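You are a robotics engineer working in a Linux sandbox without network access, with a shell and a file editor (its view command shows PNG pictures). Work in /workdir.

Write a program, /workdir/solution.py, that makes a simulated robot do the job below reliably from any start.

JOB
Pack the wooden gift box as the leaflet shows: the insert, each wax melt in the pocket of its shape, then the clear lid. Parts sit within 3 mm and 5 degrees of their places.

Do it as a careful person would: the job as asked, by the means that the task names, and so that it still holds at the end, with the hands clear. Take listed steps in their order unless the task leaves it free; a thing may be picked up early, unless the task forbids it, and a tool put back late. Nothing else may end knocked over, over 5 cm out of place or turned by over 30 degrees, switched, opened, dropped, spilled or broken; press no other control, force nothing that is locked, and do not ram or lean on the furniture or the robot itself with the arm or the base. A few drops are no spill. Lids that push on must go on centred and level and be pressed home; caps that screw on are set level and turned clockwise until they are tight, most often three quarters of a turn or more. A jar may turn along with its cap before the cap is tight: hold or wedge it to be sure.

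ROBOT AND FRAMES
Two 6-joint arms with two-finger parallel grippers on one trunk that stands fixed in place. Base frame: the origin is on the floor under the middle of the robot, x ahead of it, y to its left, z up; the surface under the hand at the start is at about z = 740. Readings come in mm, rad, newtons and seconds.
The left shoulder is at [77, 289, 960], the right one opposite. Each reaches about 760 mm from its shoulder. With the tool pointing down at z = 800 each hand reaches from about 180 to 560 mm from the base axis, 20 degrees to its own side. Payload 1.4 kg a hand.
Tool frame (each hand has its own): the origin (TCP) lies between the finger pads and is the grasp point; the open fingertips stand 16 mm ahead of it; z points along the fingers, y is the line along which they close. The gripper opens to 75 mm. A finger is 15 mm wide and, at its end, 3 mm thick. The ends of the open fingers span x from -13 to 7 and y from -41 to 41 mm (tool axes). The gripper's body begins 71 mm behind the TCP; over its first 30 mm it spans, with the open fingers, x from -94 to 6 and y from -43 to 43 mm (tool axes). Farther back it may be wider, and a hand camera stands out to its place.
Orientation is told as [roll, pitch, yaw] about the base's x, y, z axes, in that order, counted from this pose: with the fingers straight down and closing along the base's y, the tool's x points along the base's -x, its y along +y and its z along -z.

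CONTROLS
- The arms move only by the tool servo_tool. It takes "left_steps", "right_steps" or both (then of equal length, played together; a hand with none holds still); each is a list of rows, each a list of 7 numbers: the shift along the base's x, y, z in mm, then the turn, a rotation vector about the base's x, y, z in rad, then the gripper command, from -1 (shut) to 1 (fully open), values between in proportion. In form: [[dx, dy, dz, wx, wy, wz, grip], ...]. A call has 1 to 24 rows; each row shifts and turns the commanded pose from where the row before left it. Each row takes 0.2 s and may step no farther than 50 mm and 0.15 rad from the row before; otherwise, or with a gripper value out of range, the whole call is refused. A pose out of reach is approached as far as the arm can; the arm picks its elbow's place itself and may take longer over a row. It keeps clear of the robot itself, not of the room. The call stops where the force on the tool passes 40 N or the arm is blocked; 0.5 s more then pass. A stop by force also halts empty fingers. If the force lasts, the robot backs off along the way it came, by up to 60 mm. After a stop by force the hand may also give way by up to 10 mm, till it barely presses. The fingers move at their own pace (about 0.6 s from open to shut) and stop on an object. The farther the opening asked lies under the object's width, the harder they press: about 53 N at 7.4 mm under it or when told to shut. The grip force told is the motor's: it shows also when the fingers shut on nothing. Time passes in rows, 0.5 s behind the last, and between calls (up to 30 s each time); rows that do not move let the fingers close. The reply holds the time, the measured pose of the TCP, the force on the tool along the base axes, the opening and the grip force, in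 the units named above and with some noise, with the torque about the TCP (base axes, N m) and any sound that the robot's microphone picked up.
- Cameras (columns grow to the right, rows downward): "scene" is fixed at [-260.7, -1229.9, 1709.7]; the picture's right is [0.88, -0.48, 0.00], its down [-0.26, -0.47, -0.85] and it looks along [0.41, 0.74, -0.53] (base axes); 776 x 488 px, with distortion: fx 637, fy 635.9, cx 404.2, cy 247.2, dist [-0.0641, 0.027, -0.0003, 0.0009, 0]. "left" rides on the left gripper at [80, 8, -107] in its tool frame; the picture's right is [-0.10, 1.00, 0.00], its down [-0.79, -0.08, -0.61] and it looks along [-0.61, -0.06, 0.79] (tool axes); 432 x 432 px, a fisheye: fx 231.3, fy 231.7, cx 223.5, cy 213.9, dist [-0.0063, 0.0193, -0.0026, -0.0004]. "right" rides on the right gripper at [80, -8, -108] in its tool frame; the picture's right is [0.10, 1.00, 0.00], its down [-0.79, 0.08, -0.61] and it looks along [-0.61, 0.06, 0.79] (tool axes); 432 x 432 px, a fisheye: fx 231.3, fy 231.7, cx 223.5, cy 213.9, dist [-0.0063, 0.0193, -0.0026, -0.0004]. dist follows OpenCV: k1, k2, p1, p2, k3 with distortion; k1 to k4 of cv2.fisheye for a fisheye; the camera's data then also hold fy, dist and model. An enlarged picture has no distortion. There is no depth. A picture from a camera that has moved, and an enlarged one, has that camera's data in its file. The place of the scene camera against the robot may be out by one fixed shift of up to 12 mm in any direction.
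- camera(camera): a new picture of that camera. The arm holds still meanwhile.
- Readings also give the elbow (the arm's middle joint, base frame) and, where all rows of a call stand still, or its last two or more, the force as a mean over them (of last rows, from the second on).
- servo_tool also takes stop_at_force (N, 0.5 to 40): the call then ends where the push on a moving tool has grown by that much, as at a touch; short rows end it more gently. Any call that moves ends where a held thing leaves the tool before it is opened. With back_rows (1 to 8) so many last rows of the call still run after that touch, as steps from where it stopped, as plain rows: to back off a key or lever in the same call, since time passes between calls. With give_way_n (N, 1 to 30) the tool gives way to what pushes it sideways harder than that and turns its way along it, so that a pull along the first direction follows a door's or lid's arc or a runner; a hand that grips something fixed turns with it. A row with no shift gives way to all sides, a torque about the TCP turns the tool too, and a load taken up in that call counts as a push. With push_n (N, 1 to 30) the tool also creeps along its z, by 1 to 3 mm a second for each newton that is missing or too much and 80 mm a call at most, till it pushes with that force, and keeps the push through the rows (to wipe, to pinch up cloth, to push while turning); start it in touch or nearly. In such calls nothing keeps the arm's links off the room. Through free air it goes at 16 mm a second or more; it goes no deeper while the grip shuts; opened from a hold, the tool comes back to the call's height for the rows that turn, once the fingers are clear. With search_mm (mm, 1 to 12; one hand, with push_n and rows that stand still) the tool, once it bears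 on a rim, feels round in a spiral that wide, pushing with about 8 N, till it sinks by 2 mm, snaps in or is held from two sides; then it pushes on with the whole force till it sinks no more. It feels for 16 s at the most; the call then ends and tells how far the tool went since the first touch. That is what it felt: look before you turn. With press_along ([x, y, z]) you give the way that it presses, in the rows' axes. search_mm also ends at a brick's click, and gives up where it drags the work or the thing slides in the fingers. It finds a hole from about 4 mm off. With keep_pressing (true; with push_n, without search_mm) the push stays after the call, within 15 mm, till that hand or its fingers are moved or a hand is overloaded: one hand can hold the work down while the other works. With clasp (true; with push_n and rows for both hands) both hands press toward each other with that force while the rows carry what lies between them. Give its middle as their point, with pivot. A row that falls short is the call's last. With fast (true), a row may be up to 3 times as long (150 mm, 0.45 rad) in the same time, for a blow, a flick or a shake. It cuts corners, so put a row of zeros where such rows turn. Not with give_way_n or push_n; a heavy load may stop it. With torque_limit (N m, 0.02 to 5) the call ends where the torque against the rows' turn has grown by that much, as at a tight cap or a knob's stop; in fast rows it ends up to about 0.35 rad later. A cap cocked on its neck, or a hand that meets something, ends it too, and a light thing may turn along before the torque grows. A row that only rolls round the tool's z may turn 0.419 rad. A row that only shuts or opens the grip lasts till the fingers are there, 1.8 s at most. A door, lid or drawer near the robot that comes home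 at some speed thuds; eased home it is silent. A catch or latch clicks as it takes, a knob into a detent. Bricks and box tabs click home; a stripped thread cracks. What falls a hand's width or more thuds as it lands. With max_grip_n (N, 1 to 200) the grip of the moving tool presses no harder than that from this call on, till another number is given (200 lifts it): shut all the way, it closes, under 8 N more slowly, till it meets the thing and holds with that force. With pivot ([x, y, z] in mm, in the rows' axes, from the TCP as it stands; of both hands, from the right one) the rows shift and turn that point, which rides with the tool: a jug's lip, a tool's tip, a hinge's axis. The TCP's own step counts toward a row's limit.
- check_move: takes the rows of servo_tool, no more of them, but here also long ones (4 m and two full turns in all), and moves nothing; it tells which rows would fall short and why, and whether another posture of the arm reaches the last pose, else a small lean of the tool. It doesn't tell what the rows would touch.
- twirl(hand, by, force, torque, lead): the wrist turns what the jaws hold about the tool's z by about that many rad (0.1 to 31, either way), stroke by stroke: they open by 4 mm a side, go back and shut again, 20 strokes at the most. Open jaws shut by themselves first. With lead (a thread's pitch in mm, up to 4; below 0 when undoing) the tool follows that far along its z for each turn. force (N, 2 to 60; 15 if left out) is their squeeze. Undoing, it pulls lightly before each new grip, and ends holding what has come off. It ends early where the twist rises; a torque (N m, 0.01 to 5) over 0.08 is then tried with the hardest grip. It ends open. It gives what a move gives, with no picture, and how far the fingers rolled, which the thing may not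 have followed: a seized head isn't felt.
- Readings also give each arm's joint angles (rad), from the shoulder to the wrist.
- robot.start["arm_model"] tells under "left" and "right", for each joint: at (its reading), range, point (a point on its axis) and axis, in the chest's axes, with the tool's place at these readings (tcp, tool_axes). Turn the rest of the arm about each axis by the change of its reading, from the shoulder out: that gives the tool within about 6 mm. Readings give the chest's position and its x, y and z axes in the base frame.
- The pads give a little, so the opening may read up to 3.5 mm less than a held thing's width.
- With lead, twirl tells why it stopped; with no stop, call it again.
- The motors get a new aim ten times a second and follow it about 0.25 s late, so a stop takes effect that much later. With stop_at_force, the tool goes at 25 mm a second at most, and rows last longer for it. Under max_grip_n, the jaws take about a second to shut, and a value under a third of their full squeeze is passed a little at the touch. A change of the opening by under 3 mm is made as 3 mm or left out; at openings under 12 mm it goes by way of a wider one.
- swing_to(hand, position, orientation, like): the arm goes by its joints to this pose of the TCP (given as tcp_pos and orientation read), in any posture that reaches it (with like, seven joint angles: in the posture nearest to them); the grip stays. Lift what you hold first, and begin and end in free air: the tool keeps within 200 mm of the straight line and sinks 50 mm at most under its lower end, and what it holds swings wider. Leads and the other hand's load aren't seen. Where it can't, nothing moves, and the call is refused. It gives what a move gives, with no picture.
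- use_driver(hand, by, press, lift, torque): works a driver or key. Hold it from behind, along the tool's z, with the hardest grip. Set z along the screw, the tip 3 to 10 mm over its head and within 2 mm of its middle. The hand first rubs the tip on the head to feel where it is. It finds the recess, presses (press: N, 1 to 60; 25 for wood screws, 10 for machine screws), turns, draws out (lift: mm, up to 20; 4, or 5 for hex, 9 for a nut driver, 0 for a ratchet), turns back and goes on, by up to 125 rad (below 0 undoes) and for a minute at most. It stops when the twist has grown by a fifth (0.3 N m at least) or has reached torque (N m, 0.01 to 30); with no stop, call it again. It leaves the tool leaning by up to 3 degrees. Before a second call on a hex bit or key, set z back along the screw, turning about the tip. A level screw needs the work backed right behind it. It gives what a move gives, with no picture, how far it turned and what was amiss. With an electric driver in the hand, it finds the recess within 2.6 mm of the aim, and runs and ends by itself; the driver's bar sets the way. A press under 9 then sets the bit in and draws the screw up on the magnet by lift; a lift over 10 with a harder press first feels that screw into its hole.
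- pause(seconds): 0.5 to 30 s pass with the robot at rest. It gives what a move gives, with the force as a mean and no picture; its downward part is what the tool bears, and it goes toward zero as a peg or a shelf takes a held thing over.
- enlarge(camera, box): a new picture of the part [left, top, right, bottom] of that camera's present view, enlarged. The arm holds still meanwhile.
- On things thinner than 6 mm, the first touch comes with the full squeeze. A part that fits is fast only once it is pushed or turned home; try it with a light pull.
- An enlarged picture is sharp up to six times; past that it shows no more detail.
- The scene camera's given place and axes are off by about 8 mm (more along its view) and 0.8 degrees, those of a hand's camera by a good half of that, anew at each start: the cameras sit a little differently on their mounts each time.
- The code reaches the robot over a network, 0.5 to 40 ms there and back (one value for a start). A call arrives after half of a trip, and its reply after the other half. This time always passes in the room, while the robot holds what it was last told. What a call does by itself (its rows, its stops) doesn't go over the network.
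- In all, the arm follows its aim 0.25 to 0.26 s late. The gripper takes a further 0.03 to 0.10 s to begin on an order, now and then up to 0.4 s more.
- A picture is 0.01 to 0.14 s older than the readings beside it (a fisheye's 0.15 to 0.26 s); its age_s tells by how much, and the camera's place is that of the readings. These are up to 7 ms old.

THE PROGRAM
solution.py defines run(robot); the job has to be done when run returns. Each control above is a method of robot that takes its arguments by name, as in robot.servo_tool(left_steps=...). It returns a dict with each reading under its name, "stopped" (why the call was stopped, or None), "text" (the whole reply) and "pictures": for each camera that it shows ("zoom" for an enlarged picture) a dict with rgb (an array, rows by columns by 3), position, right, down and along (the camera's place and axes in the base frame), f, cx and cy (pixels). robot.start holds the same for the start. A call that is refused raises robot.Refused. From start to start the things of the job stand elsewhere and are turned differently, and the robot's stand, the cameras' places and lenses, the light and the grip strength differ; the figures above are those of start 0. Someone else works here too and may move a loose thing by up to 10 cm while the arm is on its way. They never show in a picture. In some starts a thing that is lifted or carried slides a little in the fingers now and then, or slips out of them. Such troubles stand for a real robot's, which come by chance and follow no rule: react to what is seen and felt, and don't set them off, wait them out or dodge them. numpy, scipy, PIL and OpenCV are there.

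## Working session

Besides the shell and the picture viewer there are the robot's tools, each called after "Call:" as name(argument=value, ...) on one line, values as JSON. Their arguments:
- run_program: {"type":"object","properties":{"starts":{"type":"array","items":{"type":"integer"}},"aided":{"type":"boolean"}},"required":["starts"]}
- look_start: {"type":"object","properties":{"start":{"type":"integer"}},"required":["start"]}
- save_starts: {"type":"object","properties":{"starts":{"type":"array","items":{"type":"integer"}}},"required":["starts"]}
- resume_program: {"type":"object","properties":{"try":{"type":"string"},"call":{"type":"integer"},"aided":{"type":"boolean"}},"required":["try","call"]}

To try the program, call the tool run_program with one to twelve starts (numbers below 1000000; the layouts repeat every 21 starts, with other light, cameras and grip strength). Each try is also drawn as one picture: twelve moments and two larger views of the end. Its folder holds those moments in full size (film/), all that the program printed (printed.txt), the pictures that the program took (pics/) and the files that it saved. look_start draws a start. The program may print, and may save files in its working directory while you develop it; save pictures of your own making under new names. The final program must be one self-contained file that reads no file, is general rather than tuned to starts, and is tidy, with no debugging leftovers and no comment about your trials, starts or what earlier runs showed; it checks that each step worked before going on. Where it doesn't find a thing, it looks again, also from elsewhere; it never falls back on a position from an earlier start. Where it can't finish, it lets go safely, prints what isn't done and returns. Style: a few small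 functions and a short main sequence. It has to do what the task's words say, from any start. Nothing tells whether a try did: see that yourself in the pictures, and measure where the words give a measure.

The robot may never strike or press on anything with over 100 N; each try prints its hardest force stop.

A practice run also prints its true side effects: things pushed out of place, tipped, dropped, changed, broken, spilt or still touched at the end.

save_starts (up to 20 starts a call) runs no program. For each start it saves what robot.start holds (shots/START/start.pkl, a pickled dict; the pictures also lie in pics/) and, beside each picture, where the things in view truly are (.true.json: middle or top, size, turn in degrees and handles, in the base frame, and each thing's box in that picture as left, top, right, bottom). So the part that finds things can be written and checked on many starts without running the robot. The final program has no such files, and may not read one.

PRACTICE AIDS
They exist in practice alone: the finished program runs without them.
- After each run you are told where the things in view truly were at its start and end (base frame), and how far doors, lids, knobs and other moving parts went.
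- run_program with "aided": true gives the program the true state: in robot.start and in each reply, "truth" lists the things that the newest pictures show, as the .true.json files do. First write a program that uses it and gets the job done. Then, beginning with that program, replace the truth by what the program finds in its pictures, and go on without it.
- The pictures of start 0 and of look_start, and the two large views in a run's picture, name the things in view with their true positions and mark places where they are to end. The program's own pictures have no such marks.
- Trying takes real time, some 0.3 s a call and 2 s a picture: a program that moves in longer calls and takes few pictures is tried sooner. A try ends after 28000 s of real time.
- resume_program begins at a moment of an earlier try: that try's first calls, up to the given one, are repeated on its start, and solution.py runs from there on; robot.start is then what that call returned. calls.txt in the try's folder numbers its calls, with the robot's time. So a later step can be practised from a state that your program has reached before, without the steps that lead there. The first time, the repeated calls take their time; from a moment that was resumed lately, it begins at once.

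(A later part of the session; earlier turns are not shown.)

Call:
run_program(starts=[58,61,63,68,69,72], aided=true)

```text
start 58: the program ran to its end; ended at 1144 s after 750 calls; force stops 1, the hardest at 40 N; side effects: none; picture: runs/038_start58/film.png
truly, at the start (base frame, mm): cream box insert middle [463.0, -106.0, 754.0], turned -5.0 degrees; pink heart wax melt middle [350.0, 299.0, 751.0], turned 126.0 degrees; orange hexagon wax melt middle [454.0, 103.0, 751.0], turned -156.0 degrees; yellow star wax melt middle [388.0, 155.0, 751.0], turned -65.0 degrees; blue drop wax melt middle [345.0, 2.0, 751.0], turned -74.0 degrees; green square wax melt middle [348.0, 65.0, 751.0], turned -80.0 degrees; purple triangle wax melt middle [416.0, 239.0, 751.0], turned -75.0 degrees; clear ribboned lid middle [500.0, 359.0, 767.0], turned 1.0 degrees; wooden gift box middle [568.0, 125.0, 749.0], turned -90.0 degrees; mould funnel middle [423.0, 515.0, 754.0], turned -80.0 degrees; pink mould half middle [528.0, 520.0, 786.0], turned -70.0 degrees
truly, at the end (base frame, mm): cream box insert middle [563.0, 126.0, 760.0], turned -90.0 degrees; pink heart wax melt middle [594.0, 187.0, 761.0], turned -92.0 degrees; orange hexagon wax melt middle [596.0, 125.0, 761.0], turned -30.0 degrees; yellow star wax melt middle [597.0, 64.0, 761.0], turned 90.0 degrees; blue drop wax melt middle [535.0, 188.0, 761.0], turned -89.0 degrees; green square wax melt middle [531.0, 126.0, 761.0], turned -89.0 degrees; purple triangle wax melt middle [535.0, 64.0, 761.0], turned -88.0 degrees; clear ribboned lid middle [564.0, 125.0, 773.0], turned -89.0 degrees; mould funnel middle [423.0, 515.0, 754.0], turned -80.0 degrees; yellow mould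 band middle [393.0, 615.0, 746.0], turned -99.0 degrees; pink mould half middle [528.0, 520.0, 786.0], turned -70.0 degrees; red mould band middle [393.0, 715.0, 746.0], turned -85.0 degrees; steel mould foot middle [508.0, 665.0, 757.0], turned -90.0 degrees; wooden gift box middle [564.0, 125.0, 749.0], turned -90.0 degrees
stopped in row 1 (right hand): the force on the tool passed its limit at 40 N (the readings are from after the stop); the commanded pose is now the measured one
DROPPED insert 10/22
DROPPED star 10/16
the star has moved
DROPPED hexagon 6/11
DROPPED heart 12/64
DROPPED triangle 9/13
the hand is held up
the square isn't where it was
DROPPED square 3/13
DROPPED drop 5/24
DROPPED lid 15/33

start 61: the program ran to its end; ended at 1418 s after 917 calls; force stops 0; side effects: none; picture: runs/038_start61/film.png
truly, at the start (base frame, mm): cream box insert middle [616.0, -217.0, 754.0], turned 2.0 degrees; pink heart wax melt middle [464.0, -159.0, 751.0], turned -171.0 degrees; orange hexagon wax melt middle [405.0, 81.0, 751.0], turned 65.0 degrees; yellow star wax melt middle [424.0, -24.0, 751.0], turned 53.0 degrees; blue drop wax melt middle [396.0, 227.0, 751.0], turned -164.0 degrees; green square wax melt middle [407.0, -209.0, 751.0], turned -12.0 degrees; purple triangle wax melt middle [458.0, -95.0, 751.0], turned 154.0 degrees; clear ribboned lid middle [568.0, 180.0, 767.0], turned 3.0 degrees; mould funnel middle [473.0, 365.0, 754.0], turned -80.0 degrees; wooden gift box middle [618.0, -25.0, 749.0], turned -90.0 degrees; pink mould half middle [578.0, 370.0, 786.0], turned -70.0 degrees; yellow mould band middle [443.0, 465.0, 746.0], turned -99.0 degrees
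truly, at the end (base frame, mm): cream box insert middle [611.0, -26.0, 760.0], turned -89.0 degrees; pink heart wax melt middle [642.0, 37.0, 761.0], turned -90.0 degrees; orange hexagon wax melt middle [644.0, -25.0, 761.0], turned 30.0 degrees; yellow star wax melt middle [643.0, -89.0, 761.0], turned 127.0 degrees; blue drop wax melt middle [581.0, 36.0, 761.0], turned -92.0 degrees; green square wax melt middle [579.0, -26.0, 761.0], turned -88.0 degrees; purple triangle wax melt middle [578.0, -92.0, 761.0], turned 151.0 degrees; clear ribboned lid middle [613.0, -25.0, 773.0], turned -89.0 degrees; yellow mould band middle [443.0, 465.0, 746.0], turned -99.0 degrees; mould funnel middle [473.0, 365.0, 754.0], turned -80.0 degrees; red mould band middle [443.0, 565.0, 746.0], turned -85.0 degrees; pink mould half middle [578.0, 370.0, 786.0], turned -70.0 degrees; steel mould foot middle [558.0, 515.0, 757.0], turned -90.0 degrees; blue mould band middle [473.0, 665.0, 746.0], turned -78.0 degrees; pink mould half middle [578.0, 655.0, 786.0], turned 75.0 degrees
the insert isn't where it was
DROPPED insert 5/12
DROPPED star 10/15
DROPPED hexagon 8/15
the hand is held up
DROPPED heart 5/30
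DROPPED triangle 8/11
the square has moved
DROPPED square 4/15
DROPPED drop 9/39
DROPPED lid 4/10

start 63: the program ran to its end; ended at 1379 s after 875 calls; force stops 0; side effects: none; picture: runs/038_start63/film.png
truly, at the start (base frame, mm): cream box insert middle [518.0, -296.0, 754.0], turned -5.0 degrees; pink heart wax melt middle [434.0, -168.0, 751.0], turned 159.0 degrees; orange hexagon wax melt middle [388.0, 204.0, 751.0], turned -90.0 degrees; yellow star wax melt middle [366.0, 34.0, 751.0], turned -151.0 degrees; blue drop wax melt middle [416.0, -91.0, 751.0], turned -172.0 degrees; green square wax melt middle [349.0, -142.0, 751.0], turned -12.0 degrees; purple triangle wax melt middle [452.0, -22.0, 751.0], turned 25.0 degrees; clear ribboned lid middle [527.0, 157.0, 767.0], turned -90.0 degrees; mould funnel middle [423.0, 315.0, 754.0], turned -80.0 degrees; pink mould half middle [528.0, 320.0, 786.0], turned -70.0 degrees; yellow mould band middle [393.0, 415.0, 746.0], turned -99.0 degrees; wooden gift box middle [568.0, -75.0, 749.0], turned -90.0 degrees
truly, at the end (base frame, mm): cream box insert middle [546.0, -81.0, 760.0], turned -90.0 degrees; pink heart wax melt middle [577.0, -18.0, 761.0], turned -91.0 degrees; orange hexagon wax melt middle [577.0, -80.0, 761.0], turned 90.0 degrees; yellow star wax melt middle [578.0, -144.0, 761.0], turned 19.0 degrees; blue drop wax melt middle [516.0, -18.0, 761.0], turned -88.0 degrees; green square wax melt middle [513.0, -80.0, 761.0], turned 1.0 degrees; purple triangle wax melt middle [512.0, -139.0, 761.0], turned 31.0 degrees; clear ribboned lid middle [547.0, -83.0, 773.0], turned 90.0 degrees; yellow mould band middle [393.0, 415.0, 746.0], turned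 -99.0 degrees; mould funnel middle [422.0, 316.0, 754.0], turned -80.0 degrees; red mould band middle [393.0, 515.0, 746.0], turned -85.0 degrees; pink mould half middle [528.0, 320.0, 786.0], turned -70.0 degrees; steel mould foot middle [508.0, 465.0, 757.0], turned -90.0 degrees; blue mould band middle [423.0, 615.0, 746.0], turned -78.0 degrees; pink mould half middle [528.0, 605.0, 786.0], turned 75.0 degrees; pin stand middle [513.0, 700.0, 767.0], turned -90.0 degrees
DROPPED insert 24/49
DROPPED star 12/19
the fingers don't get round the hexagon
DROPPED hexagon 14/25
DROPPED heart 8/47
DROPPED triangle 8/12
DROPPED square 3/13
the drop isn't where it was
DROPPED drop 4/19
DROPPED lid 16/34

start 68: the program ran to its end; ended at 1897 s after 1071 calls; force stops 0; side effects: none; picture: runs/038_start68/film.png
truly, at the start (base frame, mm): cream box insert middle [576.0, -174.0, 754.0], turned 1.0 degrees; pink heart wax melt middle [518.0, -65.0, 751.0], turned 177.0 degrees; orange hexagon wax melt middle [469.0, 232.0, 751.0], turned -32.0 degrees; yellow star wax melt middle [486.0, 51.0, 751.0], turned 85.0 degrees; blue drop wax melt middle [524.0, 126.0, 751.0], turned -87.0 degrees; green square wax melt middle [431.0, -170.0, 751.0], turned 78.0 degrees; purple triangle wax melt middle [450.0, -18.0, 751.0], turned 21.0 degrees; clear ribboned lid middle [644.0, 262.0, 767.0], turned 16.0 degrees; mould funnel middle [523.0, 415.0, 754.0], turned -80.0 degrees; pink mould half middle [628.0, 420.0, 786.0], turned -70.0 degrees; yellow mould band middle [493.0, 515.0, 746.0], turned -99.0 degrees; wooden gift box middle [668.0, 25.0, 749.0], turned -90.0 degrees
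truly, at the end (base frame, mm): cream box insert middle [621.0, 26.0, 760.0], turned -91.0 degrees; pink heart wax melt middle [518.0, -65.0, 751.0], turned 177.0 degrees; orange hexagon wax melt middle [629.0, 161.0, 757.0], turned -2.0 degrees; yellow star wax melt middle [649.0, -36.0, 761.0], turned 53.0 degrees; blue drop wax melt middle [524.0, 126.0, 751.0], turned -87.0 degrees; green square wax melt middle [431.0, -170.0, 751.0], turned 78.0 degrees; purple triangle wax melt middle [450.0, -18.0, 751.0], turned 21.0 degrees; clear ribboned lid middle [629.0, 266.0, 767.0], turned 0.0 degrees; mould funnel middle [523.0, 415.0, 754.0], turned -80.0 degrees; yellow mould band middle [493.0, 515.0, 746.0], turned -99.0 degrees; red mould band middle [493.0, 615.0, 746.0], turned -85.0 degrees; pink mould half middle [628.0, 420.0, 786.0], turned -70.0 degrees; steel mould foot middle [608.0, 565.0, 757.0], turned -90.0 degrees; blue mould band middle [523.0, 715.0, 746.0], turned -78.0 degrees
DROPPED insert 6/14
DROPPED star 8/13
DROPPED hexagon 8/16
DROPPED lid 1/10
the hexagon isn't where it was
the hexagon isn't where it was
the hexagon isn't where it was
the hands don't get at the hexagon or its place
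the hexagon isn't where it was
the hexagon isn't where it was
the hexagon isn't where it was
the hexagon isn't where it was
the hexagon isn't where it was
the hexagon has moved
the hexagon isn't where it was
not done: hexagon
not done: heart
not done: triangle
not done: square
not done: drop
not done: lid

start 69: the program ran to its end; ended at 1085 s after 668 calls; force stops 0; side effects: none; picture: runs/038_start69/film.png
truly, at the start (base frame, mm): cream box insert middle [569.0, -212.0, 754.0], turned 1.0 degrees; pink heart wax melt middle [397.0, 64.0, 751.0], turned -175.0 degrees; orange hexagon wax melt middle [405.0, 131.0, 751.0], turned -28.0 degrees; yellow star wax melt middle [473.0, -12.0, 751.0], turned 55.0 degrees; blue drop wax melt middle [403.0, -69.0, 751.0], turned 165.0 degrees; green square wax melt middle [478.0, -108.0, 751.0], turned 47.0 degrees; purple triangle wax melt middle [484.0, 87.0, 751.0], turned 78.0 degrees; clear ribboned lid middle [597.0, 268.0, 767.0], turned -9.0 degrees; mould funnel middle [473.0, 415.0, 754.0], turned -80.0 degrees; wooden gift box middle [618.0, 25.0, 749.0], turned -90.0 degrees
truly, at the end (base frame, mm): cream box insert middle [614.0, 24.0, 760.0], turned -92.0 degrees; pink heart wax melt middle [646.0, 86.0, 761.0], turned -92.0 degrees; orange hexagon wax melt middle [645.0, 24.0, 761.0], turned -31.0 degrees; yellow star wax melt middle [644.0, -41.0, 761.0], turned 17.0 degrees; blue drop wax melt middle [585.0, 87.0, 761.0], turned -92.0 degrees; green square wax melt middle [581.0, 26.0, 761.0], turned 88.0 degrees; purple triangle wax melt middle [578.0, -34.0, 761.0], turned 29.0 degrees; clear ribboned lid middle [616.0, 26.0, 773.0], turned -92.0 degrees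; mould funnel middle [473.0, 415.0, 754.0], turned -80.0 degrees; yellow mould band middle [443.0, 515.0, 746.0], turned -99.0 degrees; pink mould half middle [578.0, 420.0, 786.0], turned -70.0 degrees; red mould band middle [443.0, 615.0, 746.0], turned -85.0 degrees; steel mould foot middle [558.0, 565.0, 757.0], turned -90.0 degrees; blue mould band middle [473.0, 715.0, 746.0], turned -78.0 degrees
DROPPED insert 6/13
DROPPED star 7/11
DROPPED hexagon 9/17
DROPPED heart 6/33
DROPPED triangle 14/19
DROPPED square 4/16
DROPPED drop 6/26
DROPPED lid 4/10

start 72: the program ran to its end; ended at 1195 s after 745 calls; force stops 0; side effects: none; picture: runs/038_start72/film.png
truly, at the start (base frame, mm): cream box insert middle [364.0, -195.0, 754.0], turned -2.0 degrees; pink heart wax melt middle [291.0, -87.0, 751.0], turned 72.0 degrees; orange hexagon wax melt middle [246.0, 166.0, 751.0], turned 11.0 degrees; yellow star wax melt middle [330.0, 102.0, 751.0], turned -6.0 degrees; blue drop wax melt middle [302.0, -27.0, 751.0], turned 97.0 degrees; green square wax melt middle [236.0, 29.0, 751.0], turned 180.0 degrees; purple triangle wax melt middle [234.0, 98.0, 751.0], turned 142.0 degrees; clear ribboned lid middle [423.0, 260.0, 767.0], turned 15.0 degrees; mould funnel middle [323.0, 415.0, 754.0], turned -80.0 degrees; pink mould half middle [428.0, 420.0, 786.0], turned -70.0 degrees; wooden gift box middle [468.0, 25.0, 749.0], turned -90.0 degrees; yellow mould band middle [293.0, 515.0, 746.0], turned -99.0 degrees; leaflet middle [680.0, 9.0, 873.0], turned -90.0 degrees; steel mould foot middle [408.0, 565.0, 757.0], turned -90.0 degrees
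truly, at the end (base frame, mm): cream box insert middle [462.0, 23.0, 760.0], turned -90.0 degrees; pink heart wax melt middle [493.0, 85.0, 761.0], turned -91.0 degrees; orange hexagon wax melt middle [493.0, 23.0, 761.0], turned -150.0 degrees; yellow star wax melt middle [496.0, -39.0, 761.0], turned 89.0 degrees; blue drop wax melt middle [432.0, 85.0, 761.0], turned -90.0 degrees; green square wax melt middle [429.0, 23.0, 761.0], turned -90.0 degrees; purple triangle wax melt middle [428.0, -43.0, 761.0], turned 151.0 degrees; clear ribboned lid middle [463.0, 24.0, 773.0], turned -90.0 degrees; mould funnel middle [323.0, 415.0, 754.0], turned -80.0 degrees; pink mould half middle [428.0, 420.0, 786.0], turned -70.0 degrees; yellow mould band middle [293.0, 515.0, 746.0], turned -99.0 degrees; steel mould foot middle [408.0, 565.0, 757.0], turned -90.0 degrees; red mould band middle [293.0, 615.0, 746.0], turned -85.0 degrees; blue mould band middle [323.0, 715.0, 746.0], turned -78.0 degrees; pink mould half middle [428.0, 705.0, 786.0], turned 75.0 degrees; leaflet middle [682.0, 565.0, 873.0], turned -90.0 degrees
DROPPED insert 21/44
DROPPED star 8/13
DROPPED hexagon 8/16
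DROPPED heart 8/47
the triangle isn't where it was
the hand is held up
DROPPED triangle 14/20
DROPPED square 7/25
DROPPED drop 10/42
the lid isn't where it was
DROPPED lid 5/11
```

```bash
cd /workdir; F='s/ yaw / y/g; s/ tilt / t/g'; echo == 58; grep -m1 -B12 -A8 '!!STOP' runs/038_start58/log.txt | sed "$F" | tr -s ' ' | cut -c1-130; for s in 58 61 72; do echo == held $s; grep -m1 -B6 "held up" runs/038_start$s/log.txt | sed "$F" | tr -s ' ' | cut -c1-130; done; echo == 63; grep -m1 -B11 "get round" runs/038_start63/log.txt | sed "$F" | tr -s ' ' | cut -c1-130
```

```text
== 58
 #21 star ok 0.82(9) f1421 [389. 155.5 739.2] y8.6 t0.1 true [388.0, 155.0] z740.0 y-65.0 t0
 #22 heart ok 0.91(4) f1374 [347.1 299.3 740.7] y127.1 t0.0 true [350.0, 299.0] z740.0 y126.0 t0
SURVEY #22 lost [] left [ 0. 18.5 -2. 11.6 -59.7 -7.9]
 plan right width 31 lean 0 head 87>-0 via [449.3 -93. 740. ] y-90.0 t0.0
PICK #22 t22 right insert 
 travel l [-0.7 0.5 4.3] stretch 334
 travel r [3.6 3.1 2. ] stretch 414
 #30 insert ok 0.88(4) f293 [ 462.8 -106.8 739.8] y-7.8 t0.0 true [463.0, -106.0] z740.0 y-5.0 t0
 settle x3 [-1.4 -0.5 -0.9] 0.4deg F [1. 0.5 2.2]
 #34 insert ok 0.89(2) f288 [ 462.3 -106.9 740. ] y-7.7 t0.0 true [463.0, -106.0] z740.0 y-5.0 t0
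 settle x1 [0.4 0.4 0.4] 0.3deg F [0.5 0.1 4.2]
 #36 insert ok 0.83(7) f230 [ 462.5 -106.9 740. ] y-7.7 t0.0 true [463.0, -106.0] z740.0 y-5.0 t0
 !!STOP stopped in row 1 (right hand): the force on the tool passed its limit at 40 N (the readings are from after the stop); the 
PRINT #37 stopped in row 1 (right hand): the force on the tool passed its limit at 40 N (the readings are from after the stop); th
RECOVER #37 t48 left
RECOVER #39 t50 right
 plan right width 4 lean 0 head -8>-90 via [469.3 -93. 740. ] y-90.0 t0.0
PICK #43 t56 right insert 
 travel r [ 1.3 0.6 11. ] stretch 467
 #48 insert ok 0.87(4) f314 [ 464.2 -103.5 739. ] y-7.4 t0.1 true [464.0, -106.0] z740.0 y-5.0 t0
 settle x3 [0.1 0.2 0.2] 0.1deg F [ 5.7 2.2 -1.7]
== held 58
 plan left width 33 lean 13 head -100>29 
PICK #437 t691 left triangle 
 travel l [ 5.4 0.9 15.8] stretch 487
 #441 triangle ok 1.00(4) f902 [540.3 68.4 755.8] y-96.6 t22.3 true [542.0, 71.0] z749.0 y-96.0 t23
 settle x3 [ 1.3 0.9 -0.4] 0.4deg F [ 9.1 -3.8 -0.8]
 #445 triangle ok 0.91(2) f1336 [540.8 69.3 759. ] y-97.1 t24.0 true [542.0, 71.0] z749.0 y-96.0 t23
PRINT #447 the hand is held up
== held 61
 settle x5 [ 1.7 -1.2 0.5] 0.5deg F [ 3.8 -3. 1.2]
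 #315 heart ok 0.86(7) f1210 [ 466.4 -164.9 741.4] y-173.0 t0.2 true [464.0, -159.0] z740.0 y-171.0 t0
 settle x5 [-0.5 1.1 -2.6] 0.4deg F [ 0.5 -1.3 -2.1]
 #321 heart ok 0.64(7) f1208 [ 467.5 -166. 740.7] y-175.1 t0.1 true [464.0, -159.0] z740.0 y-171.0 t0
 settle x5 [-0.6 0.8 -4.6] 0.4deg F [ 5.2 -5.4 -2.7]
 #327 heart ok 0.67(7) f1195 [ 465.9 -167.7 740.6] y-170.8 t0.0 true [464.0, -159.0] z740.0 y-171.0 t0
PRINT #330 the hand is held up
== held 72
PICK #408 t668 right triangle 
 travel l [-3. -0.5 4. ] stretch 343
 travel r [1.8 5.9 9.7] stretch 433
 #416 triangle ok 0.96(4) f840 [248.3 82.9 740.5] y-1.2 t0.0 true [246.0, 81.0] z740.0 y118.0 t0
 !! right hand out of reach, approached as far as the arm can: row 4 (row 4: the arm would meet the robot's body; short by 8.0 mm 
 !! right hand out of reach, approached as far as the arm can: row 1 (row 1: the arm would meet the robot's body; short by 10.0 mm
PRINT #422 the hand is held up
== 63
 travel r [-0.7 -1.4 -2.2] stretch 484
 #257 hexagon ok 0.97(4) f811 [398.1 207.1 740.8] y28.5 t0.1 true [388.0, 204.0] z740.0 y-90.0 t0
 settle x1 [-0.6 -0.9 -0.3] 0.1deg F [-5.1 -9.4 1.1]
 #259 hexagon ok 0.93(2) f1216 [397.9 206.3 739.5] y28.1 t0.1 true [388.0, 204.0] z740.0 y-90.0 t0
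 settle x2 [-0.3 0.3 -0.3] 0.2deg F [-1.4 -1.8 1.8]
 #262 hexagon ok 0.85(7) f1235 [400.3 209.6 742. ] y28.0 t0.1 true [388.0, 204.0] z740.0 y-90.0 t0
 settle x3 [ 0.1 0.2 -0.6] 0.2deg F [ 3. 4.4 -0.2]
 #266 hexagon ok 0.90(7) f1235 [399.7 208.5 741.8] y27.8 t0.2 true [388.0, 204.0] z740.0 y-90.0 t0
 settle x5 [-0.6 -0.6 -1.4] 0.2deg F [-2.3 -4. -1.3]
 #272 hexagon ok 0.94(2) f1251 [400.9 207.9 741.5] y27.2 t0.2 true [388.0, 204.0] z740.0 y-90.0 t0
 settle x5 [-2.6 -4.3 -4.9] 1.0deg F [ 5.2 9.2 -2.3]
PRINT #277 the fingers don't get round the hexagon
```

```bash
cd /workdir && s=68; n=$(grep -n "DROPPED hexagon" runs/038_start$s/log.txt | cut -d: -f1); sed -n "$n,\$p" runs/038_start$s/log.txt | grep -v "swoop\|RECOVER\|travel\|SURVEY\|settle\|FAIL.*740.\] yaw 0.0" | sed 's/ yaw / y/g; s/ tilt / t/g; s/hexagon/hex/' | tr -s ' ' | cut -c1-110 | awk '!/lid ok/ || NR%3==0' | head -48
```

```text
PRINT #322 DROPPED hex 8/16
 #333 hex ok 0.82(9) f955 [631.9 145.2 757.3] y-178.9 t92.2 true [629.0, 161.0] z740.0 y-2.0 t90
PUT_ASIDE #333 t549 lid
PICK #333 t549 left lid 
 #339 lid ok 0.86(2) f230 [646. 258. 740.3] y15.1 t0.1 true [644.0, 262.0] z740.0 y16.0 t0
 shut gap 17.7 36.2
PUT_DOWN #353 t579 left lid 
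PRINT #355 DROPPED lid 1/10
PUT_ASIDE #364 t592 lid
PICK #364 t592 left lid 
 #373 lid ok 0.84(7) f230 [621.5 257.7 740.2] y16.4 t0.2 true [622.0, 260.0] z740.0 y17.0 t0
 shut gap 17.7 35.8
PUT_DOWN #376 t612 left lid 
 #435 hex ok 0.95(4) f1427 [860.2 247.8 520.3] y-50.3 t40.8 true [629.0, 161.0] z740.0 y-2.0 t90
 #442 hex ok 0.96(4) f1193 [630.3 153.3 753.7] y179.0 t90.0 true [629.0, 161.0] z740.0 y-2.0 t90
PUT_ASIDE #442 t738 hex
PICK #442 t738 left hex 
 #449 hex FAIL 0.28(4) f773 [630.3 153.3 753.7] y179.0 t90.0 true [629.0, 161.0] z740.0 y-2.0 t90
 #450 hex FAIL 0.35(4) f530 [630.3 153.3 753.7] y179.0 t90.0 true [629.0, 161.0] z740.0 y-2.0 t90
 #451 hex FAIL 0.35(4) f488 [630.3 153.3 753.7] y179.0 t90.0 true [629.0, 161.0] z740.0 y-2.0 t90
PRINT #451 the hex isn't where it was
 #461 insert ok 0.82(9) f230 [620.7 23.5 746.3] y-92.2 t0.0 true [621.0, 26.0] z746.0 y-91.0 t0
 #465 hex ok 0.74(9) f1432 [746.9 147.2 609.6] y108.4 t36.7 true [629.0, 161.0] z740.0 y-2.0 t90
 #515 hex ok 0.97(4) f1188 [630.5 153.8 754. ] y-1.1 t89.8 true [629.0, 161.0] z740.0 y-2.0 t90
PUT_ASIDE #515 t880 hex
PICK #515 t880 left hex 
 #522 hex FAIL 0.30(4) f776 [630.5 153.8 754. ] y-1.1 t89.8 true [629.0, 161.0] z740.0 y-2.0 t90
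 #523 hex FAIL 0.39(4) f528 [630.5 153.8 754. ] y-1.1 t89.8 true [629.0, 161.0] z740.0 y-2.0 t90
 #524 hex FAIL 0.44(9) f483 [630.5 153.8 754. ] y-1.1 t89.8 true [629.0, 161.0] z740.0 y-2.0 t90
PRINT #524 the hex isn't where it was
 #587 hex ok 0.96(4) f1195 [629.5 153.3 754. ] y-0.9 t89.9 true [629.0, 161.0] z740.0 y-2.0 t90
PUT_ASIDE #587 t1020 hex
PICK #587 t1020 left hex 
 #594 hex FAIL 0.39(4) f782 [629.5 153.3 754. ] y-0.9 t89.9 true [629.0, 161.0] z740.0 y-2.0 t90
 #595 hex FAIL 0.42(9) f535 [629.5 153.3 754. ] y-0.9 t89.9 true [629.0, 161.0] z740.0 y-2.0 t90
 #596 hex FAIL 0.45(9) f489 [629.5 153.3 754. ] y-0.9 t89.9 true [629.0, 161.0] z740.0 y-2.0 t90
PRINT #596 the hex isn't where it was
 #628 hex ok 0.75(9) f1411 [625.3 162.5 749.1] y-17.6 t45.7 true [629.0, 161.0] z740.0 y-2.0 t90
PRINT #628 the hands don't get at the hex or its place
 #660 insert ok 0.86(4) f230 [622.7 26.4 746. ] y-91.6 t0.0 true [621.0, 26.0] z746.0 y-91.0 t0
 #678 hex ok 0.75(9) f1245 [934. -56.3 404.4] y29.4 t76.5 true [629.0, 161.0] z740.0 y-2.0 t90
 #697 hex ok 0.96(4) f1188 [631.7 153. 754.9] y-1.2 t90.1 true [629.0, 161.0] z740.0 y-2.0 t90
PUT_ASIDE #697 t1219 hex
PICK #697 t1219 left hex 
 #704 hex FAIL 0.40(4) f775 [631.7 153. 754.9] y-1.2 t90.1 true [629.0, 161.0] z740.0 y-2.0 t90
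 #705 hex FAIL 0.45(9) f531 [631.7 153. 754.9] y-1.2 t90.1 true [629.0, 161.0] z740.0 y-2.0 t90
 #706 hex FAIL 0.47(9) f485 [631.7 153. 754.9] y-1.2 t90.1 true [629.0, 161.0] z740.0 y-2.0 t90
PRINT #706 the hex isn't where it was
```

```bash
cd /workdir && ls && wc -l src/*.py && cat build.sh
```

```text
__pycache__
bench.py
build.sh
dev.py
kin.py
log.txt
multi.py
pics
runs
shots
show.py
solution.py
src
start0
tl.py
tools
v
   45 src/arm.py
  237 src/fit.py
  107 src/geom.py
  235 src/hand.py
   14 src/main.py
   89 src/parts.py
   89 src/plan.py
   90 src/spot.py
  417 src/steps.py
  114 src/things.py
 1437 total
#!/bin/sh
# usage: build.sh main-file [nodbg]
cd /workdir; cat src/geom.py src/fit.py src/parts.py src/things.py src/spot.py src/arm.py src/hand.py src/plan.py src/steps.py ${1:-src/main.py} > solution.py
[ -z "$2" ] && cat tools/dbg.py >> solution.py
python3 -m py_compile solution.py
```

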